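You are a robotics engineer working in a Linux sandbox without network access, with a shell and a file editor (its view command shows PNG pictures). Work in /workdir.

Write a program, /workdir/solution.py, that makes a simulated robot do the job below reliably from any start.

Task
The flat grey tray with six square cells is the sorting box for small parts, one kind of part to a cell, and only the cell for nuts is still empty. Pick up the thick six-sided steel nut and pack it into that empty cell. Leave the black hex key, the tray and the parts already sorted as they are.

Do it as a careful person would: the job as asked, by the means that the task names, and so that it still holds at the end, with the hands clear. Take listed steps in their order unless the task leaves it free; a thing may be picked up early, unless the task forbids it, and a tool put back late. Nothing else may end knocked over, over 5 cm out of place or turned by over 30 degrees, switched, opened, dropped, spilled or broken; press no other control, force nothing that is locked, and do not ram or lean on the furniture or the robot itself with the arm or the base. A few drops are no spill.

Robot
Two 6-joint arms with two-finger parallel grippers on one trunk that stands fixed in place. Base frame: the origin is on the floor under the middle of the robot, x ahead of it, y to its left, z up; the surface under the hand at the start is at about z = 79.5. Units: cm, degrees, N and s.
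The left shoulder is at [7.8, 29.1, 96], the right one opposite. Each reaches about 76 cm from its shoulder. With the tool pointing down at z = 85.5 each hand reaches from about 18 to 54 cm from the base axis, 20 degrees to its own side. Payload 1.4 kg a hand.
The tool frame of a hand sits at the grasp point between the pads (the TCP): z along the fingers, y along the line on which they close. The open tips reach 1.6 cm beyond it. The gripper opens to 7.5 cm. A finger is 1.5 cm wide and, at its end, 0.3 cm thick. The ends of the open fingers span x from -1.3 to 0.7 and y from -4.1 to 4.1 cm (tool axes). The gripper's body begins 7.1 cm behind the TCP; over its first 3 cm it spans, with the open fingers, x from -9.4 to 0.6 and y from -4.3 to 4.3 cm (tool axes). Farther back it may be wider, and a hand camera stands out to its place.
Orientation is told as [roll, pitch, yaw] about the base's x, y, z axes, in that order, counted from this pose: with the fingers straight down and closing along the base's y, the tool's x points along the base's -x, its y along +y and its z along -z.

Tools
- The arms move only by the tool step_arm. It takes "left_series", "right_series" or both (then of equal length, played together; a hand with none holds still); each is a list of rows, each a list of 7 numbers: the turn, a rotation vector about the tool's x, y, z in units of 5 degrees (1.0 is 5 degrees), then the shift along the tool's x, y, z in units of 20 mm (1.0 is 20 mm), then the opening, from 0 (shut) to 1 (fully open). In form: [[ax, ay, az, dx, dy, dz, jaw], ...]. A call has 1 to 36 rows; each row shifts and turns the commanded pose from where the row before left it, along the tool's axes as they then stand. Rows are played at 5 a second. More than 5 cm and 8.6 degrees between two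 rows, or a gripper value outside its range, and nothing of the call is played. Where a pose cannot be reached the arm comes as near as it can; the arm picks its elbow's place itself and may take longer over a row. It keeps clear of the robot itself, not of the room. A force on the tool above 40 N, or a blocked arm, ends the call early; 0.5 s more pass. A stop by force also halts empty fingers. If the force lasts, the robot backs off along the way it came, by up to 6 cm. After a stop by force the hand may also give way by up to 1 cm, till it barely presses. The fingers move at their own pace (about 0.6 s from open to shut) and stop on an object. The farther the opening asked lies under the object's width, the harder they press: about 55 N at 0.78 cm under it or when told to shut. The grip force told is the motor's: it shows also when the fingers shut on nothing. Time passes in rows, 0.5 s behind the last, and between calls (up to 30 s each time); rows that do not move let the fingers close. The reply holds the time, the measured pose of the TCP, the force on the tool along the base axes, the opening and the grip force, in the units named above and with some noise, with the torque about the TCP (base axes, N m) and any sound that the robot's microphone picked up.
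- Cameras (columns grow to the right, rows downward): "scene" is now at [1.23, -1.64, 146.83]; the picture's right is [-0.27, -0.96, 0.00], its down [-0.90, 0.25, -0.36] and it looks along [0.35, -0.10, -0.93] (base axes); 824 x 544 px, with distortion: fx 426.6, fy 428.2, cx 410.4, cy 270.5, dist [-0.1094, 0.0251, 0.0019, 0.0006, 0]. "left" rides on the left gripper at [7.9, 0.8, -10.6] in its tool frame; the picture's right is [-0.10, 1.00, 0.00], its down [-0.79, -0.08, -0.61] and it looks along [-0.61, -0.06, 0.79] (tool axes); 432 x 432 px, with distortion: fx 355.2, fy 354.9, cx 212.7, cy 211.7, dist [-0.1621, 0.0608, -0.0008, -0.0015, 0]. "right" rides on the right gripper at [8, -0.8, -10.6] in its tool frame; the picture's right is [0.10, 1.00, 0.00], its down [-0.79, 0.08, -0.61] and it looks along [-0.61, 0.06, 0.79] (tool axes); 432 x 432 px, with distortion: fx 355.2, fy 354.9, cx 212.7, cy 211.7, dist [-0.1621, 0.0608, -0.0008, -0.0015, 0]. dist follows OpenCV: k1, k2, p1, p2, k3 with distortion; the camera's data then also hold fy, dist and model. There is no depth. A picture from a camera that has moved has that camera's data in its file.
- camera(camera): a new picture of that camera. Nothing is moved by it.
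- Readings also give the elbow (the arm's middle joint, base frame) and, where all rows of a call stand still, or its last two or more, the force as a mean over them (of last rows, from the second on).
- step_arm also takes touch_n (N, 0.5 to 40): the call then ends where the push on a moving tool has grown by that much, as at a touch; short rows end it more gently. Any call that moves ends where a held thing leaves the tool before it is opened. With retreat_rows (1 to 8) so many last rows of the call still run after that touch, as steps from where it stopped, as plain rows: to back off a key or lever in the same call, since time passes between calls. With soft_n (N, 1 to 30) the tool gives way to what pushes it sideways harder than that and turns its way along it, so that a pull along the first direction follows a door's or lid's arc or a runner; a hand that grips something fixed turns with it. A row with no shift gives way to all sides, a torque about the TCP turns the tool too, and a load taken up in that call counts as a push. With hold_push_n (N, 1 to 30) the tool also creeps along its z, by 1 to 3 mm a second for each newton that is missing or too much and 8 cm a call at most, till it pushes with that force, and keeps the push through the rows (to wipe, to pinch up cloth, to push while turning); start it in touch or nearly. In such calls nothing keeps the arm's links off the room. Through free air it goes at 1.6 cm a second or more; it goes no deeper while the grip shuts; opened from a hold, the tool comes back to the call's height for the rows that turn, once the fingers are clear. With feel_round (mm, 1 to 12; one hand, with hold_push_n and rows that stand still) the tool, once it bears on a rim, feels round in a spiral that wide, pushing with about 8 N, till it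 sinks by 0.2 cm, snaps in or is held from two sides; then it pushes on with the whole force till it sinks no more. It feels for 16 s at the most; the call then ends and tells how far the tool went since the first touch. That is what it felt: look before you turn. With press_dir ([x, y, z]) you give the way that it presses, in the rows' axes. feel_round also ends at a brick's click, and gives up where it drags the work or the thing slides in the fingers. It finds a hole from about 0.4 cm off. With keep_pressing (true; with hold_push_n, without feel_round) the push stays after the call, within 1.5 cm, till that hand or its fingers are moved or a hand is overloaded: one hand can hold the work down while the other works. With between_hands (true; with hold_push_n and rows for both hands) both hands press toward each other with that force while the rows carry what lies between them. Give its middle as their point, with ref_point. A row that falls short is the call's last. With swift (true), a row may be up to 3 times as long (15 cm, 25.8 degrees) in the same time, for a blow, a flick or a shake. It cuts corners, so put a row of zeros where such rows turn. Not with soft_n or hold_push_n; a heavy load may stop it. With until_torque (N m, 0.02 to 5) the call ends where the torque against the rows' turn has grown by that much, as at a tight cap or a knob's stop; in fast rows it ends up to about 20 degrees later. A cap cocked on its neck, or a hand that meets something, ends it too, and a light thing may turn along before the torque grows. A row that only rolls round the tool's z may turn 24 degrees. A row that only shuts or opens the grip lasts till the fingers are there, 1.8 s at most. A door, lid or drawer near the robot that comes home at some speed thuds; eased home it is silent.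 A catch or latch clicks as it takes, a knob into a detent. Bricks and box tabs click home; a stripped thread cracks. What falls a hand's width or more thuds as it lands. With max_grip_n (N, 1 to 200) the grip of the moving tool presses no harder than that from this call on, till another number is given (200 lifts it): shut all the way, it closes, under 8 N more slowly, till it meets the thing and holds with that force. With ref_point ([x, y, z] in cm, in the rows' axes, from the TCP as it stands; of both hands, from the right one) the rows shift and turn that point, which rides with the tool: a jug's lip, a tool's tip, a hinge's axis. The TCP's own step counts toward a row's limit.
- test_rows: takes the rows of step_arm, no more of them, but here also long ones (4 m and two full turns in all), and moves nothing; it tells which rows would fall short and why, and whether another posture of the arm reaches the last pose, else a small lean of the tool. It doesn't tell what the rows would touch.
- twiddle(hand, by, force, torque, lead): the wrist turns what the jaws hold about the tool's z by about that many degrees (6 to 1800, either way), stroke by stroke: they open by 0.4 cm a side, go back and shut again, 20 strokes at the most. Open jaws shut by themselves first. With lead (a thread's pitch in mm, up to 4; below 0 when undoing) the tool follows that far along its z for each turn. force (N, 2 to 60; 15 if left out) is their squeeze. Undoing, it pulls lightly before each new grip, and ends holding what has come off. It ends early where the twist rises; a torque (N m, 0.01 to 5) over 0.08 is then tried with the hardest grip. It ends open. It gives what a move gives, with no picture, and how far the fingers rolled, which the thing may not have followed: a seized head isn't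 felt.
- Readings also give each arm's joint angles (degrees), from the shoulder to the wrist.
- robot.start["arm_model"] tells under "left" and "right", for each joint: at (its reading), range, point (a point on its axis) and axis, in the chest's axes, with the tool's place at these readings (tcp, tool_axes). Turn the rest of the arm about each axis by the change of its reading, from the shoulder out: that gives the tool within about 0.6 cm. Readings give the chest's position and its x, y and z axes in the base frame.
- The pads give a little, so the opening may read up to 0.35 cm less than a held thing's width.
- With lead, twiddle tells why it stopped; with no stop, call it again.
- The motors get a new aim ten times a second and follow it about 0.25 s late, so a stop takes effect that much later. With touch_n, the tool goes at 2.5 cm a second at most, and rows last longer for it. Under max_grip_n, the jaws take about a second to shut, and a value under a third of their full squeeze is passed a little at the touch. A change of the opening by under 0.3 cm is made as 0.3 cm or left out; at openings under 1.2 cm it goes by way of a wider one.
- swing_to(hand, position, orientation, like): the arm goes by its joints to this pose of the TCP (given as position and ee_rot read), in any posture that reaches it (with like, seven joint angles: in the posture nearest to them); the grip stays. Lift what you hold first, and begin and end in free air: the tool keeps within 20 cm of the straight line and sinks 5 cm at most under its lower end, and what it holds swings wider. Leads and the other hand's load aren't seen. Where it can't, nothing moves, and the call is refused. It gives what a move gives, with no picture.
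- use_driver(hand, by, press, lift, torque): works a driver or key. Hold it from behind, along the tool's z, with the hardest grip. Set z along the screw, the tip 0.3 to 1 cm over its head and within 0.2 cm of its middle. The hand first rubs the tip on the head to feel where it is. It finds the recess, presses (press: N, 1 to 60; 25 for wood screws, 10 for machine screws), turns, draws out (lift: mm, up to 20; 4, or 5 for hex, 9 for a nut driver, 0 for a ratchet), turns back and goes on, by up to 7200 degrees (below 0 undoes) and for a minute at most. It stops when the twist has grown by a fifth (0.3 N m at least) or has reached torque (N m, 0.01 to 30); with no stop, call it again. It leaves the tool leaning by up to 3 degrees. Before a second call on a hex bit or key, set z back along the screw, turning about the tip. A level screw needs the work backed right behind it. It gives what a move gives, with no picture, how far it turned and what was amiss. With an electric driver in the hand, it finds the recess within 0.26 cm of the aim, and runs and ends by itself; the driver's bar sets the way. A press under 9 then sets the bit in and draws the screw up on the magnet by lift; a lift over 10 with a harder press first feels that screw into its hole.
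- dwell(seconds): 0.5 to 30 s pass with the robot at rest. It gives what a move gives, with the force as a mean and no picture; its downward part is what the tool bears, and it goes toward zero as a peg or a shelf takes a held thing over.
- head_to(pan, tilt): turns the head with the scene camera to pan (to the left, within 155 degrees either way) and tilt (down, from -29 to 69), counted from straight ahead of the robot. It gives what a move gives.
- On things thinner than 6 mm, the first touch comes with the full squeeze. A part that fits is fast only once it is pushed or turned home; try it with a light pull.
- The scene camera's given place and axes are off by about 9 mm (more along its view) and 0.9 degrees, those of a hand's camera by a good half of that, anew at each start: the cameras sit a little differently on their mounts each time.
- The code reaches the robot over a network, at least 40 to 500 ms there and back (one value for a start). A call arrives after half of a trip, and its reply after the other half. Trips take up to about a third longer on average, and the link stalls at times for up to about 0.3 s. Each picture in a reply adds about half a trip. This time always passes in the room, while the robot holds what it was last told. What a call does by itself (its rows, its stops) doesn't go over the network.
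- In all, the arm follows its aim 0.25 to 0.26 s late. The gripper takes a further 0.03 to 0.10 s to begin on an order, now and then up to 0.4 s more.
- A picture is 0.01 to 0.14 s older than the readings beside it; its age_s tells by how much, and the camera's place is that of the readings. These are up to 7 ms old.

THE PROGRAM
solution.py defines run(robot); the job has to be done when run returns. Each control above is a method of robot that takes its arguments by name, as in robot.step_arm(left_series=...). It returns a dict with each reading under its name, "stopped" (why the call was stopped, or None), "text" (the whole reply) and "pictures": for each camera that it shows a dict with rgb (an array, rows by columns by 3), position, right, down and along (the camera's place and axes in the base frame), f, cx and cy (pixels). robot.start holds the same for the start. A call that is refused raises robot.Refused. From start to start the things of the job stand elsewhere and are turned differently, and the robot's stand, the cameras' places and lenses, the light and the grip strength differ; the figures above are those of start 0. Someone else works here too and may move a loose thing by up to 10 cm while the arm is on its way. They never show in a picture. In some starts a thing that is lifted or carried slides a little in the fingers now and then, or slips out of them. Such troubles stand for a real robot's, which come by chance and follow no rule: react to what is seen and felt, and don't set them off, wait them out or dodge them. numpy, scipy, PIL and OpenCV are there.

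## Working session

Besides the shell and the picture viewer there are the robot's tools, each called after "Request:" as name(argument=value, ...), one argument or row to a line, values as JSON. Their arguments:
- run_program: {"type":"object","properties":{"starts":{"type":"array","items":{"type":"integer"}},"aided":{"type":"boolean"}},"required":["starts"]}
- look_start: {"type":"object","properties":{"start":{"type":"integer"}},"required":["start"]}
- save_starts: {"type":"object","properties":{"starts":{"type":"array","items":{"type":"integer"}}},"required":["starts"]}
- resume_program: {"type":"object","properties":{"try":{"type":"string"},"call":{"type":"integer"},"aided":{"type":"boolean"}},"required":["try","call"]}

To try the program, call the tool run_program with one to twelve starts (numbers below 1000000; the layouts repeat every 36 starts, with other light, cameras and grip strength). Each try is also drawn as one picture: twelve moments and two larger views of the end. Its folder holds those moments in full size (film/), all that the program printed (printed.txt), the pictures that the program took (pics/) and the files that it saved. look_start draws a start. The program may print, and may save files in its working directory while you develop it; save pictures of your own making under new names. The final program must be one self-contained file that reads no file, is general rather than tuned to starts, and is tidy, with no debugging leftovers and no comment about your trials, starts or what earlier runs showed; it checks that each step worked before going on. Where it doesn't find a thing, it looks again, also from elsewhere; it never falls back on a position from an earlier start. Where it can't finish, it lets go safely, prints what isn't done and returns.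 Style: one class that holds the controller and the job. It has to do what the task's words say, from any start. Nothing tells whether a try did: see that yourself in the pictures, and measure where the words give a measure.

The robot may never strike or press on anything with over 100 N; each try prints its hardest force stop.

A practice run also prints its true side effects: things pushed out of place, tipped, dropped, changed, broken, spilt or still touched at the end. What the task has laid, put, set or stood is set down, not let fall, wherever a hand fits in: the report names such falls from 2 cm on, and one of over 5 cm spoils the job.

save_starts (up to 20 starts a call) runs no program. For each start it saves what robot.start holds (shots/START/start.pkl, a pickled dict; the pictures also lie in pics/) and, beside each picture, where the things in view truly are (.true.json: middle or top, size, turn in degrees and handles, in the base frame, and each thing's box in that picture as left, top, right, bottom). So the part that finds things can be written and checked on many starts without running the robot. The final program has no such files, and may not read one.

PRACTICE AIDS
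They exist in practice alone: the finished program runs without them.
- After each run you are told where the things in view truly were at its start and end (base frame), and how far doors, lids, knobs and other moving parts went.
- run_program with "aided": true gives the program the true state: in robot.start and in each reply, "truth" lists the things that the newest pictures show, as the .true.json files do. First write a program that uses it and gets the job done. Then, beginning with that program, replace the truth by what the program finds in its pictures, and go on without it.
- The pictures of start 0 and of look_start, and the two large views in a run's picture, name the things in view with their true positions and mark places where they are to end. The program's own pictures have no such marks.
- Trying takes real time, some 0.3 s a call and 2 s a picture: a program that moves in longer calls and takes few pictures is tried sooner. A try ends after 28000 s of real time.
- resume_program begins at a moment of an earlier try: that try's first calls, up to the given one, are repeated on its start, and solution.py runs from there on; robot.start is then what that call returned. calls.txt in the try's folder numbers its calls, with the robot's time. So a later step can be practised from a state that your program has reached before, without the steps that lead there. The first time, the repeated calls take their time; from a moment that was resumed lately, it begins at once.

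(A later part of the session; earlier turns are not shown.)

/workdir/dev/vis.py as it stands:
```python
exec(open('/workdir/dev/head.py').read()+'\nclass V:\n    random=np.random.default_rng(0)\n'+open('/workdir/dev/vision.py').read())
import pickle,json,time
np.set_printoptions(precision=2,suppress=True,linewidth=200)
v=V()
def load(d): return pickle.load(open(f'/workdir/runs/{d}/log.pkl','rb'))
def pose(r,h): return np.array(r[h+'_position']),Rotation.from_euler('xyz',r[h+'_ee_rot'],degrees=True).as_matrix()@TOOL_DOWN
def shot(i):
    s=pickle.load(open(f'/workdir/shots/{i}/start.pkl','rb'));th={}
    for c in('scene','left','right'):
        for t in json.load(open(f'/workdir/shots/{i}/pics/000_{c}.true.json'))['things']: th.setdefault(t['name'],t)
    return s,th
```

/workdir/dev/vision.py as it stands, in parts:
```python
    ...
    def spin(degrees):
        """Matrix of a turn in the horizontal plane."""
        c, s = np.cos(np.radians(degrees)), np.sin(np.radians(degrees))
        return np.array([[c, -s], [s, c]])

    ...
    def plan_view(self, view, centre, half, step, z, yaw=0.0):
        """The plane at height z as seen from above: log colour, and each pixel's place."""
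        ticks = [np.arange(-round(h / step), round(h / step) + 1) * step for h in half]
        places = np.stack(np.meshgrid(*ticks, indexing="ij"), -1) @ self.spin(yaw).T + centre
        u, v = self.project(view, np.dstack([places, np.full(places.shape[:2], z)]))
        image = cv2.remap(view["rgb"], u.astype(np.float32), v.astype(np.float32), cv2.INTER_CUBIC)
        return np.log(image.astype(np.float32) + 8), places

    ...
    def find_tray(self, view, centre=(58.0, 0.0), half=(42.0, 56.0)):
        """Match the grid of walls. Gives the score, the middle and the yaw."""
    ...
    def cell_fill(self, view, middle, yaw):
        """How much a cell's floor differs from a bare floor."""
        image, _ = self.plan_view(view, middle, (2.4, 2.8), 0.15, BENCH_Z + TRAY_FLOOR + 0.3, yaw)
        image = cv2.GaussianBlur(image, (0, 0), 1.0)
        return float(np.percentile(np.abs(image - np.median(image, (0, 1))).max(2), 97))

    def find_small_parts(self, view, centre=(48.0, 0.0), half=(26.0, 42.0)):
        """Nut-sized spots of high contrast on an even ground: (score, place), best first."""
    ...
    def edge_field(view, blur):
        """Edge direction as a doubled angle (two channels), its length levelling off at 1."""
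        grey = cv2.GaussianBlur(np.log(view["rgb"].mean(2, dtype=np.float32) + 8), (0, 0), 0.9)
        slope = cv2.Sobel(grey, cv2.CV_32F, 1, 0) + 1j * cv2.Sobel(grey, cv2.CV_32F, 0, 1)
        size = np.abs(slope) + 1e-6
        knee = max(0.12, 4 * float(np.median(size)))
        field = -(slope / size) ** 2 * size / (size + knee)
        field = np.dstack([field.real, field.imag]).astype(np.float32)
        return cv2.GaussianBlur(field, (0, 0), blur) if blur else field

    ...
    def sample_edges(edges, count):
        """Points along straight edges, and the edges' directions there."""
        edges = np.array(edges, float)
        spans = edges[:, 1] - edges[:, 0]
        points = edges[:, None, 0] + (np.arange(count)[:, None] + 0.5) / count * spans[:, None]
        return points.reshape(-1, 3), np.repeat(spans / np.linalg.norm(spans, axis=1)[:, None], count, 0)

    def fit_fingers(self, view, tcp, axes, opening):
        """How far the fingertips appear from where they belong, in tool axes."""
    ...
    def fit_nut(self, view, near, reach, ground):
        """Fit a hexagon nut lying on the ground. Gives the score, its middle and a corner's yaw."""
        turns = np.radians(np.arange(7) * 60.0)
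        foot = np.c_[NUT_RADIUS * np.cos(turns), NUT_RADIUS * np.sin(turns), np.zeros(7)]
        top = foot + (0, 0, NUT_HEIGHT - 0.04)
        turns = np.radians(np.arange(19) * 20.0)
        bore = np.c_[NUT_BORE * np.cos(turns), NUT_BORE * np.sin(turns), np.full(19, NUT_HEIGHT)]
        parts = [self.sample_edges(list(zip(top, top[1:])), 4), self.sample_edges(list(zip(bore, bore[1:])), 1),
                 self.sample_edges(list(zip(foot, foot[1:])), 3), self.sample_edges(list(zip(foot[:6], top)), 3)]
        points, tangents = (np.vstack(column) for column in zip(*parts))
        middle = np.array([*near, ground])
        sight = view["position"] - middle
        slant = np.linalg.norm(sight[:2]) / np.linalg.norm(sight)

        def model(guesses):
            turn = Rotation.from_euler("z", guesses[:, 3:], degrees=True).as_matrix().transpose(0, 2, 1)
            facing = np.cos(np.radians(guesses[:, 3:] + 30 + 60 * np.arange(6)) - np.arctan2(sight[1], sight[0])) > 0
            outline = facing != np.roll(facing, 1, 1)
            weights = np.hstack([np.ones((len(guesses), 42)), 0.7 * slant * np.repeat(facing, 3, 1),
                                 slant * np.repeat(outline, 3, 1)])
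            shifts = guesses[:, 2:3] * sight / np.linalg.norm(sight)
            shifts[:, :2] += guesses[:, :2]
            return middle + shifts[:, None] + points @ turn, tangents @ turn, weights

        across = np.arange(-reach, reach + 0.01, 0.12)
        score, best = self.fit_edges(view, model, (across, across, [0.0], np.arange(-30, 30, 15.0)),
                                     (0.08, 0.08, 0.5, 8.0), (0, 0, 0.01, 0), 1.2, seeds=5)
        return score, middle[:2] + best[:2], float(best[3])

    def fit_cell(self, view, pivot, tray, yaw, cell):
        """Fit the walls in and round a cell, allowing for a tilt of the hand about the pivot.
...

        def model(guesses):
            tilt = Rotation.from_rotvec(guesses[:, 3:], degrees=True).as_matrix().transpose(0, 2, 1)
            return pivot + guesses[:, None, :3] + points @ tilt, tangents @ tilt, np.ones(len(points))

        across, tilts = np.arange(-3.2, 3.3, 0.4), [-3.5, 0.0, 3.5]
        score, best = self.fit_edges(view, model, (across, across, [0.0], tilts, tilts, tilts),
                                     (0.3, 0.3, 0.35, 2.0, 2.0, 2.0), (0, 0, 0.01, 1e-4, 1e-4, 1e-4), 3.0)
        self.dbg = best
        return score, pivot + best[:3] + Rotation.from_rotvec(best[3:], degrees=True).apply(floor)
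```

View /tmp/a.png

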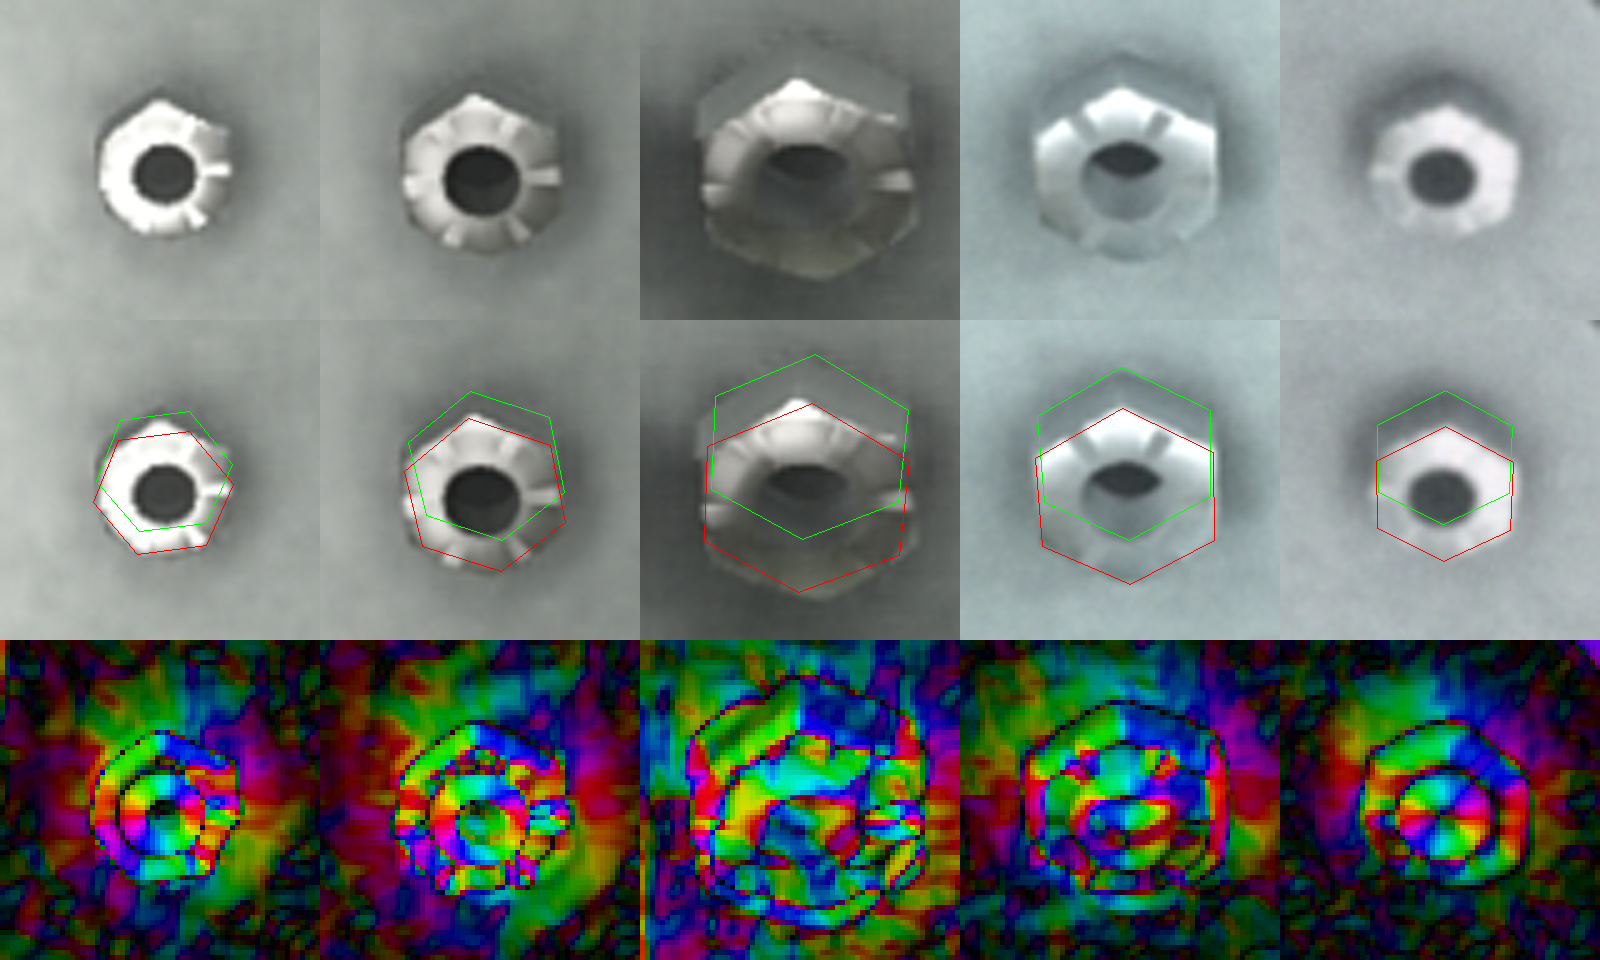

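```bash
cd /workdir/dev; python3 - <<'E'
s=open('vision.py').read()
old=s[s.index("        turns = np.radians(np.arange(7) * 60.0)"):s.index("        points, tangents = (np.vstack(column)")]
new='''        steps = np.arange(19)
        ring = np.c_[np.cos(np.radians(20 * steps)), np.sin(np.radians(20 * steps))]
        bore = np.c_[NUT_BORE * ring, np.full(19, NUT_HEIGHT)]
        hexagon = np.c_[[np.interp(steps, steps[::3], NUT_RADIUS * c[::3]) for c in ring.T]].T
        chamfer = NUT_CHAMFER * (steps % 3 == 0)
        top, foot = np.c_[hexagon, NUT_HEIGHT - chamfer], np.c_[hexagon, chamfer]
        parts = [self.sample_edges(list(zip(top, top[1:])), 2), self.sample_edges(list(zip(bore, bore[1:])), 1),
                 self.sample_edges(list(zip(foot, foot[1:])), 1), self.sample_edges(list(zip(foot[:18:3], top[::3])), 3)]
'''
s=s.replace(old,new).replace("np.ones((len(guesses), 42))","np.ones((len(guesses), 54))").replace("        self.dbg = best\n","")
s=s.replace('''        grey = cv2.GaussianBlur(np.log(view["rgb"].mean(2, dtype=np.float32) + 8), (0, 0), 0.9)
''','''        grey = cv2.GaussianBlur(np.log(view["rgb"].mean(2, dtype=np.float32) + 8), (0, 0), 0.8)
''').replace("knee = max(0.12, 4 *","knee = max(0.3, 6 *")
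open('vision.py','w').write(s)
E
cat > head.py <<'E'
"""Pack the loose steel nut into the empty cell of the six-cell sorting tray.

The head camera finds the tray, its empty cell and the nut. The hand camera then
measures nut and cell against the fingertips that it sees in the same picture, and
heights are found by touch. Lengths are in cm and angles in degrees, in the base frame.
"""
import cv2
import numpy as np
from scipy import ndimage
from scipy.spatial.transform import Rotation

# The work. Tray coordinates run along its short side, then along its long side.
BENCH_Z = 79.5
NUT_RADIUS, NUT_BORE, NUT_HEIGHT, NUT_CHAMFER = 0.92, 0.41, 0.8, 0.09
TRAY_HALF = (10.0, 14.5)
TRAY_HEIGHT, TRAY_FLOOR, CELL_HALF = 1.2, 0.35, 4.3
CELLS = np.array([(a, b) for a in (-4.75, 4.75) for b in (-9.3, 0.0, 9.3)])

# The robot. Points are in tool axes, from the TCP.
SIDES = {"left": 1, "right": -1}
TOOL_DOWN = np.diag([-1.0, 1.0, -1.0])
PINCH = np.array([0.1, 0.0, 1.3])       # where the middle of the nut is held
TIP = np.array([0.65, 0.0, 1.6])        # the edge of the fingertips that touches first
WRIST = np.array([-4.36, 0.0, -24.0])
ARM_LENGTH, SHOULDER_OFFSET, FULL_OPENING = 51.0, 2.0, 7.5

# The way of working.
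MIN_LEAN, EASY_LEAN, MAX_LEAN = 8, 30, 42
PICK_OPENING, RELEASE_OPENING = 3.8, 2.9
LOOK_HEIGHT, AIM_HEIGHT, CARRY_HEIGHT = 5.5, 2.6, 3.7
HEAD_VIEWS = [(0, 52), (20, 56), (-20, 56), (0, 64)]
ATTEMPTS = 8

# The least scores at which a fit is believed.
TRAY_SCORE, SPOT_SCORE, FINGER_SCORE, NUT_SCORE, CELL_SCORE = 0.33, 0.15, 0.35, 0.2, 0.12
BARE_FLOOR = 0.17
E
cat > ctrl.py <<'E'
    def __init__(self, robot):
        self.robot = robot
        self.reading = robot.start
        self.random = np.random.default_rng(0)
        chest = np.array(robot.start["chest position"], float)
        chest_axes = np.array(robot.start["chest axes"], float)
        self.shoulder = {}
        for hand in SIDES:
            joints = robot.start["arm_model"][hand]["point"]
            self.shoulder[hand] = chest + np.array([*joints[0][:2], joints[1][2]]) @ chest_axes
        self.command = {hand: self.pose(hand) for hand in SIDES}
        self.opening = {hand: self.width(hand) for hand in SIDES}
        self.mount_error = {}       # per hand: how far the fingertips appear off, in tool axes
        self.tray = None            # its middle and yaw, as the head camera saw them last
        self.cell = None            # the nut's cell, in tray coordinates
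        self.tray_at_first = None   # plan view of the tray before the nut went near it
        self.misses = []            # places where the hand camera found no nut
        self.carrier = None         # the hand that holds the nut, and where it took it from
        self.source = None

    # ------------------------------------------------------------------ arms

    def pose(self, hand):
        """The measured pinch point and tool axes."""
        axes = Rotation.from_euler("xyz", self.reading[f"{hand}_ee_rot"], degrees=True).as_matrix() @ TOOL_DOWN
        return np.array(self.reading[f"{hand}_position"], float) + axes @ PINCH, axes

    def width(self, hand):
        return float(self.reading[f"{hand}_width"])

    def holds_nut(self, hand):
        return self.opening[hand] == 0 and 0.55 < self.width(hand) < 2.1

    @staticmethod
    def attitude(heading, lean):
        """Tool axes with the fingers leaning out along the heading and closing across it."""
        return Rotation.from_euler("ZY", [heading, -lean], degrees=True).as_matrix() @ TOOL_DOWN

    def bearing(self, hand, place):
        way = place[:2] - self.shoulder[hand][:2]
        return float(np.degrees(np.arctan2(way[1], way[0])))

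    def lean_needed(self, hand, place, height, heading=None):
        """The least lean of the tool at which the hand reaches this high over a place."""
        heading = self.bearing(hand, place) if heading is None else heading
        for lean in range(MIN_LEAN, 75):
            wrist = (*place, BENCH_Z + height) + self.attitude(heading, lean) @ (WRIST - PINCH) - self.shoulder[hand]
            if np.hypot(np.linalg.norm(wrist[:2]) - SHOULDER_OFFSET, wrist[2]) <= ARM_LENGTH:
                return lean
        return 75

    def rows_to(self, hand, point, axes, count):
        """Rows for step_arm that take the pinch point along a straight line."""
        start, start_axes = self.command[hand]
        turn = Rotation.from_matrix(start_axes.T @ axes).as_rotvec() / count
        step_axes = Rotation.from_rotvec(turn).as_matrix()
        rows, now = [], start_axes
        for _ in range(count):
            shift = now.T @ (point - start) / count + PINCH - step_axes @ PINCH
            rows.append([*(np.degrees(turn) / 5).tolist(), *(shift / 2).tolist(), self.jaw(hand)])
            now = now @ step_axes
        return rows

    def jaw(self, hand):
        return min(1.0, self.opening[hand] / FULL_OPENING)

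    def move_hands(self, goals, pace=3.0, rest=1):
        """Move hands to goals (pinch point, axes) at pace cm a row, then let them come to rest."""
        goals = {hand: (np.array(point, float), axes) for hand, (point, axes) in goals.items()}
        count = 1
        for hand, (point, axes) in goals.items():
            start, start_axes = self.command[hand]
            angle = np.degrees(Rotation.from_matrix(start_axes.T @ axes).magnitude())
            count = max(count, int(np.ceil(max(np.linalg.norm(point - start) / pace, angle / (2 * pace)))))
        rows = {f"{hand}_series": self.rows_to(hand, *goal, count) + [[0.0] * 6 + [self.jaw(hand)]] * rest
                for hand, goal in goals.items()}
        for first in range(0, count + rest, 36):
            self.reading = self.robot.step_arm(**{name: series[first:first + 36] for name, series in rows.items()})
            if self.reading["stopped"]:
                self.command.update({hand: self.pose(hand) for hand in goals})
                raise RuntimeError(f"a move was {self.reading['stopped']}")
        self.command.update(goals)

    def move(self, hand, point, axes=None, pace=3.0):
        """Move one hand through free air and check that it got there with its load."""
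        loaded = self.holds_nut(hand)
        self.move_hands({hand: (point, self.command[hand][1] if axes is None else axes)}, pace)
        if loaded and not self.holds_nut(hand):
            raise RuntimeError("the nut slipped out of the fingers")
        if np.linalg.norm(self.pose(hand)[0] - point) > 2.5:
            raise RuntimeError("the hand did not get to its place")

    def raise_hand(self, hand, height):
        point = self.command[hand][0]
        self.move(hand, (*point[:2], max(point[2], BENCH_Z + height)), pace=1.5)

    def grip(self, hand, opening):
        self.opening[hand] = opening
        self.move_hands({hand: self.command[hand]}, rest=3)

    def touch_down(self, hand, place, ground):
        """Lower the hand over a place till it rests lightly. Gives the fingertips' height.

        Joint friction swamps the force reading, so a touch shows as the soft arm
        ceasing to follow its command.
        """
        axes = self.command[hand][1]
        aim, z = self.command[hand][0][:2].copy(), min(self.command[hand][0][2], ground + 1.6)
        heights = [self.pose(hand)[0][2]]
        loaded = self.holds_nut(hand)
        while z > ground - 4.0:
            if len(heights) == 1 or heights[-2] - heights[-1] > 0.15:
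                aim += 0.6 * np.clip(place - self.pose(hand)[0][:2], -0.6, 0.6)
            z -= 0.45
            self.move_hands({hand: ((*aim, z), axes)}, pace=0.8)
            if loaded and not self.holds_nut(hand):
                raise RuntimeError("the nut slipped out of the fingers")
            heights.append(self.pose(hand)[0][2])
            lag = heights[-1] - z
            if len(heights) > 2 and (lag > 2.4 or (lag > 1.45 and heights[-3] - heights[-1] < 0.2)):
                self.move_hands({hand: ((*aim, heights[-1] - 1.0), axes)})
                point, axes = self.pose(hand)
                return float((point + axes @ (TIP - PINCH))[2])
        raise RuntimeError("the fingers met no surface")

    def park(self):
        """Take both hands up and aside, clear of the work and of the head camera's view."""
        for hand in SIDES:
            if self.command[hand][0][2] < BENCH_Z + LOOK_HEIGHT:
                self.raise_hand(hand, LOOK_HEIGHT + 1)
        self.opening = dict.fromkeys(SIDES, FULL_OPENING)
        self.move_hands({hand: ((22.0, 36.0 * side, BENCH_Z + 21), TOOL_DOWN) for hand, side in SIDES.items()})

E
cat > job.py <<'E'

    def hand_view(self, hand):
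        """A picture from the hand camera, its place corrected by where the fingertips show."""
        view = dict(self.robot.camera(camera=hand)["pictures"][hand])
        point, axes = self.pose(hand)
        if self.opening[hand] > 0:
            score, error = self.fit_fingers(view, point - axes @ PINCH, axes, self.width(hand))
            if score > FINGER_SCORE:
                self.mount_error.setdefault(hand, []).append(error)
        view["position"] = view["position"] - axes @ np.median(self.mount_error.get(hand, [np.zeros(3)]), 0)
        return view

    def clutter_at_fingers(self, view, nut, heading):
        """The share of the ground under the open fingers that is not bare."""
        image, places = self.plan_view(view, nut, (3.2, 3.2), 0.1, BENCH_Z + NUT_HEIGHT / 2, heading)
        grey = cv2.GaussianBlur(image.mean(2), (0, 0), 1.0)
        along, across = np.abs((places - nut) @ self.spin(heading)).transpose(2, 0, 1)
        ground = np.median(grey[(np.hypot(along, across) > 1.3) & (np.hypot(along, across) < 2.4)])
        under = (along < 1.1) & (across > 1.4) & (across < PICK_OPENING / 2 + 1.0)
        return float(np.clip((np.abs(grey[under] - ground) - 0.15) / 0.15, 0, 1).mean())

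    # ------------------------------------------------------------------ the job

    def in_base(self, local):
        middle, yaw = self.tray
        return middle + self.spin(yaw) @ local

    def in_tray(self, place):
        middle, yaw = self.tray
        return (place - middle) @ self.spin(yaw)

    def head_views(self):
        """Head camera pictures that show the tray, from one direction after another."""
        for pan, tilt in HEAD_VIEWS:
            self.reading = self.robot.head_to(pan=pan, tilt=tilt)
            view = self.robot.camera(camera="scene")["pictures"]["scene"]
            score, middle, yaw = self.find_tray(view)
            if score < TRAY_SCORE:
                continue
            if self.tray:
                yaw += 180 * round((self.tray[1] - yaw) / 180)
            self.tray = middle, yaw
            if self.cell is None:
                fills = [self.cell_fill(view, self.in_base(cell), yaw) for cell in CELLS]
                if min(fills) > BARE_FLOOR:
                    continue
                self.cell = CELLS[np.argmin(fills)]
                self.tray_at_first = self.tray_plan(view)[0]
            yield view

    def tray_plan(self, view):
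        middle, yaw = self.tray
        image, places = self.plan_view(view, middle, np.add(TRAY_HALF, 2), 0.15, BENCH_Z + TRAY_FLOOR + 0.5, yaw)
        return cv2.GaussianBlur(image.mean(2) - image.mean(), (0, 0), 1.0), places

    def find_change_in_tray(self, view):
        """The strongest nut-sized change in the tray since the first look: score and place."""
        now, places = self.tray_plan(view)
        before = self.tray_at_first
        shift, _ = cv2.phaseCorrelate(before, now, cv2.createHanningWindow(now.shape[::-1], cv2.CV_32F))
        before = ndimage.shift(before, np.clip(shift[::-1], -4, 4), order=1, mode="nearest")
        change = np.maximum(now - ndimage.maximum_filter(before, 3), ndimage.minimum_filter(before, 3) - now)
        change = cv2.GaussianBlur(np.maximum(change, 0), (0, 0), 0.55 / 0.15)
        change[(np.abs(self.in_tray(places)) > np.add(TRAY_HALF, 0.3)).any(2)] = 0
        at = np.unravel_index(change.argmax(), change.shape)
        return float(change[at]), places[at]

    def survey(self):
        """Look from the head for the tray, its empty cell and the nut. Gives the nut's likeliest place."""
        best = None
        for view in self.head_views():
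            spots = [(score, place) for score, place in self.find_small_parts(view)
                     if (np.abs(self.in_tray(place)) > TRAY_HALF).any()]
            change, place = self.find_change_in_tray(view)
            if change > 0.04:
                if self.in_cell(place):
                    return place
                spots.append((0.6, place))
            for score, place in spots:
                score *= 0.6 ** sum(np.linalg.norm(place - miss) < 2 for miss in self.misses)
                if score > (best[0] if best else SPOT_SCORE):
                    best = score, place
            if best and best[0] > 2.5 * SPOT_SCORE:
                break
        if best is None:
            raise RuntimeError("the tray's empty cell was not found" if self.cell is None else "the nut was not found")
        return best[1]

    def in_cell(self, place):
        return np.abs(self.in_tray(place) - self.cell).max() < CELL_HALF - 0.7

    def drop_point(self, hand, cell):
        """Where to set the nut in the cell: its middle, or a little nearer if that is far to reach."""
        way = cell - self.shoulder[hand][:2]
        short = np.clip((self.lean_needed(hand, cell, CARRY_HEIGHT) - EASY_LEAN) * 0.2, 0, 1.5)
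        return cell - short * way / np.linalg.norm(way)

    def cell_lean(self, hand):
        return self.lean_needed(hand, self.drop_point(hand, self.in_base(self.cell)), CARRY_HEIGHT)

    def locate_nut(self, hand, near, reach, ground):
        """Measure the nut with the hand camera. Gives its place, a corner's yaw and the picture."""
        view = self.hand_view(hand)
        score, place, corner = self.fit_nut(view, near, reach, ground)
        print("nut", round(score, 2), place, round(corner))  # DEV
        return (place, corner, view) if score > NUT_SCORE else None

    def choose_heading(self, hand, nut, corner, view):
        """The heading that puts the pads on two flats, with room for the fingers and an easy reach."""
        bearing = self.bearing(hand, nut)
        nearest = (corner - bearing + 30) % 60 - 30

        def cost(off):
            strain = max(0, self.lean_needed(hand, nut, AIM_HEIGHT, bearing + off) - EASY_LEAN)
            return abs(off) / 30 + strain / 5 + 12 * self.clutter_at_fingers(view, nut, bearing + off)

        return bearing + min((nearest - 60, nearest, nearest + 60), key=lambda off: cost(off) + 99 * (abs(off) > 62))

    def pick(self, hand, spot, least_lean):
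        """Grip the nut across its flats and lift it."""
        def hover(place, height, heading):
            lean = min(MAX_LEAN, max(least_lean, self.lean_needed(hand, place, max(height, CARRY_HEIGHT), heading)))
            self.move(hand, (*place, ground + height), self.attitude(heading, lean))

        def measure(near, reach, ground):
            found = self.locate_nut(hand, near, reach, ground)
            if found is None:
                self.misses.append(spot)
                raise RuntimeError("no nut lies where it was expected")
            return found

        ground = BENCH_Z + TRAY_FLOOR * (np.abs(self.in_tray(spot)) < TRAY_HALF).all()
        hover(spot, LOOK_HEIGHT, self.bearing(hand, spot))
        nut, corner, view = measure(spot, 4.5, ground)
        heading = self.choose_heading(hand, nut, corner, view)
        self.opening[hand] = PICK_OPENING
        for _ in range(2):
            hover(nut, AIM_HEIGHT, heading)
            nut, corner, view = measure(nut, 2.5, ground)
            askew = (corner - heading + 30) % 60 - 30
            if abs(askew) < 12:
                break
            heading = self.choose_heading(hand, nut, corner, view)
        for _ in range(4):
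            self.move(hand, (*nut, ground + 1.8), pace=1.5)
            touch = self.touch_down(hand, nut, ground)
            nut, _, _ = measure(nut, 1.8, touch)
            along, across = (nut - self.pose(hand)[0][:2]) @ self.spin(heading)
            print("touch", round(touch, 2), round(along, 2), round(across, 2))  # DEV
            if abs(along) < 0.35 and abs(across) < 0.7:
                break
            self.raise_hand(hand, touch - BENCH_Z + 2.2)
        else:
            raise RuntimeError("the fingers could not be set on either side of the nut")
        self.grip(hand, 0)
        if not self.holds_nut(hand):
            raise RuntimeError("the fingers did not close on the nut")
        self.carrier, self.source = hand, nut
        self.raise_hand(hand, touch - BENCH_Z + CARRY_HEIGHT)

    def carry(self, hand, place, lean=MIN_LEAN):
        """Take the nut low over the bench to a place."""
        lean = min(MAX_LEAN, max(lean, self.lean_needed(hand, place, CARRY_HEIGHT)))
        self.move(hand, (*place, BENCH_Z + CARRY_HEIGHT), self.attitude(self.bearing(hand, place), lean), pace=1.5)

    def doorstep(self):
        """The spot on the bench just outside the tray from which the cell is entered."""
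        local = self.cell.copy()
        local[0] = np.sign(local[0]) * (TRAY_HALF[0] + 2.5)
        return self.in_base(local)

    def measure_cell(self, hand, cell):
        """Measure the empty cell's floor with the hand camera, or give None if it is not there."""
        view, yaw = self.hand_view(hand), self.tray[1]
        score, floor = self.fit_cell(view, self.pose(hand)[0], cell - self.spin(yaw) @ self.cell, yaw, self.cell)
        print("cell", round(score, 2), floor, "from", cell)  # DEV
        return floor if score > CELL_SCORE else None

    def hover_over_cell(self, hand, lean):
        """Bring the nut over the cell. Gives the drop point and the floor's height, or None."""
        self.carry(hand, self.doorstep(), lean)
        cell = self.in_base(self.cell)
        for look in range(4):
            self.carry(hand, self.drop_point(hand, cell), lean)
            floor = self.measure_cell(hand, cell)
            if floor is None:
                return None
            if look and np.linalg.norm(floor[:2] - cell) < 0.8:
                return self.drop_point(hand, floor[:2]), floor[2]
            cell = floor[:2]
        return None

    def place(self, hand):
        """Set the nut down in its cell."""
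        lean = min(EASY_LEAN, np.degrees(np.arccos(-self.command[hand][1][2, 2])))
        for _ in range(3):
            found = self.hover_over_cell(hand, lean)
            if found:
                self.set_down(hand, *found)
                return
            doorstep = self.doorstep()
            self.carry(hand, doorstep, lean)
            self.carry(hand, np.array([doorstep[0], 30.0 * SIDES[hand]]), lean)
            next(self.head_views(), None)
        raise RuntimeError("the empty cell could not be made out from close by")

    def set_down(self, hand, place, ground):
        """Lower the nut till it rests, let go and lift the fingers off it."""
        self.move(hand, (*place, self.command[hand][0][2]), pace=1.5)
        touch = self.touch_down(hand, place, ground)
        print("set", round(touch - ground, 2), self.pose(hand)[0])  # DEV
        self.grip(hand, RELEASE_OPENING)
        if self.width(hand) < 2.3:
            raise RuntimeError("the fingers did not open")
        self.carrier = None
        self.raise_hand(hand, LOOK_HEIGHT + 1)

    def let_go(self):
        """After a setback: put a held nut back on the bench, and open the fingers."""
        hand, self.carrier = self.carrier, None
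        if hand and self.holds_nut(hand):
            self.raise_hand(hand, CARRY_HEIGHT)
            self.carry(hand, self.source)
            self.set_down(hand, self.source, BENCH_Z)
        for hand in SIDES:
            if self.opening[hand] == 0:
                self.grip(hand, RELEASE_OPENING)

    def attempt(self):
        """Look, and move the nut once if need be. Gives True when the nut is seen in its cell."""
        self.let_go()
        self.park()
        spot = self.survey()
        print("survey", spot, self.tray, self.cell)  # DEV
        if self.in_cell(spot):
            return True
        pick_lean = {hand: self.lean_needed(hand, spot, CARRY_HEIGHT) for hand in SIDES}
        hand = min(SIDES, key=lambda h: max(pick_lean[h] + 6, self.cell_lean(h)))
        if max(pick_lean[hand] + 6, self.cell_lean(hand)) <= MAX_LEAN:
            self.pick(hand, spot, self.cell_lean(hand) - 20)
            self.place(hand)
        return False

    def run(self):
        trouble = "the nut was not seen in its cell"
        for _ in range(ATTEMPTS):
            try:
                if self.attempt():
                    print("Done: the nut lies in the tray's empty cell.")
                    return
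            except (RuntimeError, self.robot.Refused) as error:
                trouble = str(error)
                print(f"Setback: {trouble}.")
        print(f"Not done: the nut is not packed, as {trouble}.")


def run(robot):
    NutPacker(robot).run()
E
cat > proxy.py <<'E'


# ---- recording for development
import pickle as _pk
_run=run
class _Rec:
    def __init__(s,r): s._r=r; s.start=r.start; s.Refused=r.Refused; s.log=[]
    def __getattr__(s,n):
        f=getattr(s._r,n)
        def g(**k):
            o=f(**k); s.log.append((n,k,{a:b for a,b in o.items() if a!='text'})); return o
        return g
_f=open('out.txt','w')
import builtins as _b
def print(*a): _b.print(*a,file=_f,flush=True)
def run(robot):
    np.set_printoptions(precision=2,suppress=True)
    r=_Rec(robot); r.log.append(('start',{},{a:b for a,b in robot.start.items() if a!='pictures'}))
    try: _run(r)
    finally: _pk.dump(r.log,open('rec.pkl','wb'))
E
cat > build.sh <<'E'
#!/bin/bash
cd /workdir/dev
core(){ cat head.py; printf '\n\nclass NutPacker:\n    """The arm controller, the sight and the job."""\n\n'; cat ctrl.py vision.py job.py; }
if [ "$1" = final ]; then core | grep -v '# DEV$' > ../solution.py; else core > core.py; cat core.py proxy.py $2 > ../solution.py; fi
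python3 -c "import ast;ast.parse(open('/workdir/solution.py').read())"
E
chmod +x build.sh; ./build.sh dev; sed -i 's/,v.dbg//' t2.py; python3 t2.py | sed 's/array//g' | grep -E '^   (n|w3)'
```

```text
   n10 fing 0.79 [ 0.02 -0.23  0.35] nut 0.62 [-0.27 -0.61] 29.6 0.0 0.2
   n5 fing 0.79 [ 0.06 -0.22  0.38] nut 0.54 [-0.12 -0.47] 1.5 0.0 0.2
   n2 fing 0.78 [ 0.06 -0.22  0.35] nut 0.52 [-0.19 -0.45] 1.9 0.0 0.2
   n0 fing 0.64 [ 0.04 -0.23  0.37] nut 0.37 [-0.14 -0.3 ] -6.2 0.0 0.2
   w3 cell 0.34 [-0.07 -0.15  0.1 ] 0.2
   n10 fing 0.74 [-1.33  0.22  0.33] nut 0.53 [-0.38 -0.45] -0.2 0.0 0.2
   n5 fing 0.75 [-1.05  0.21  0.52] nut 0.57 [-0.25 -0.28] -1.1 0.0 0.2
   n2 fing 0.74 [-1.11  0.18  0.51] nut 0.60 [-0.21 -0.26] -1.5 0.0 0.2
   n0 fing 0.70 [-1.05  0.21  0.46] nut 0.58 [-0.37 -0.25] 5.6 0.0 0.2
   w3 cell 0.33 [-0.17 -0.14 -0.6 ] 0.2
   n10 fing 0.66 [ 0.73  0.12 -0.29] nut 0.40 [ 1.89 -0.39] -1.8 0.0 0.2
   n5 fing 0.71 [ 0.53  0.07 -0.56] nut 0.51 [-0.44 -0.11] -4.1 0.0 0.2
   n2 fing 0.73 [ 0.54  0.09 -0.55] nut 0.40 [ 0.5  -0.48] -4.2 0.0 0.2
   n0 fing 0.67 [ 0.53  0.06 -0.44] nut 0.43 [ 0.37 -0.51] -0.6 0.0 0.2
   w3 cell 0.27 [ 0.78 -0.76  0.35] 0.2
```

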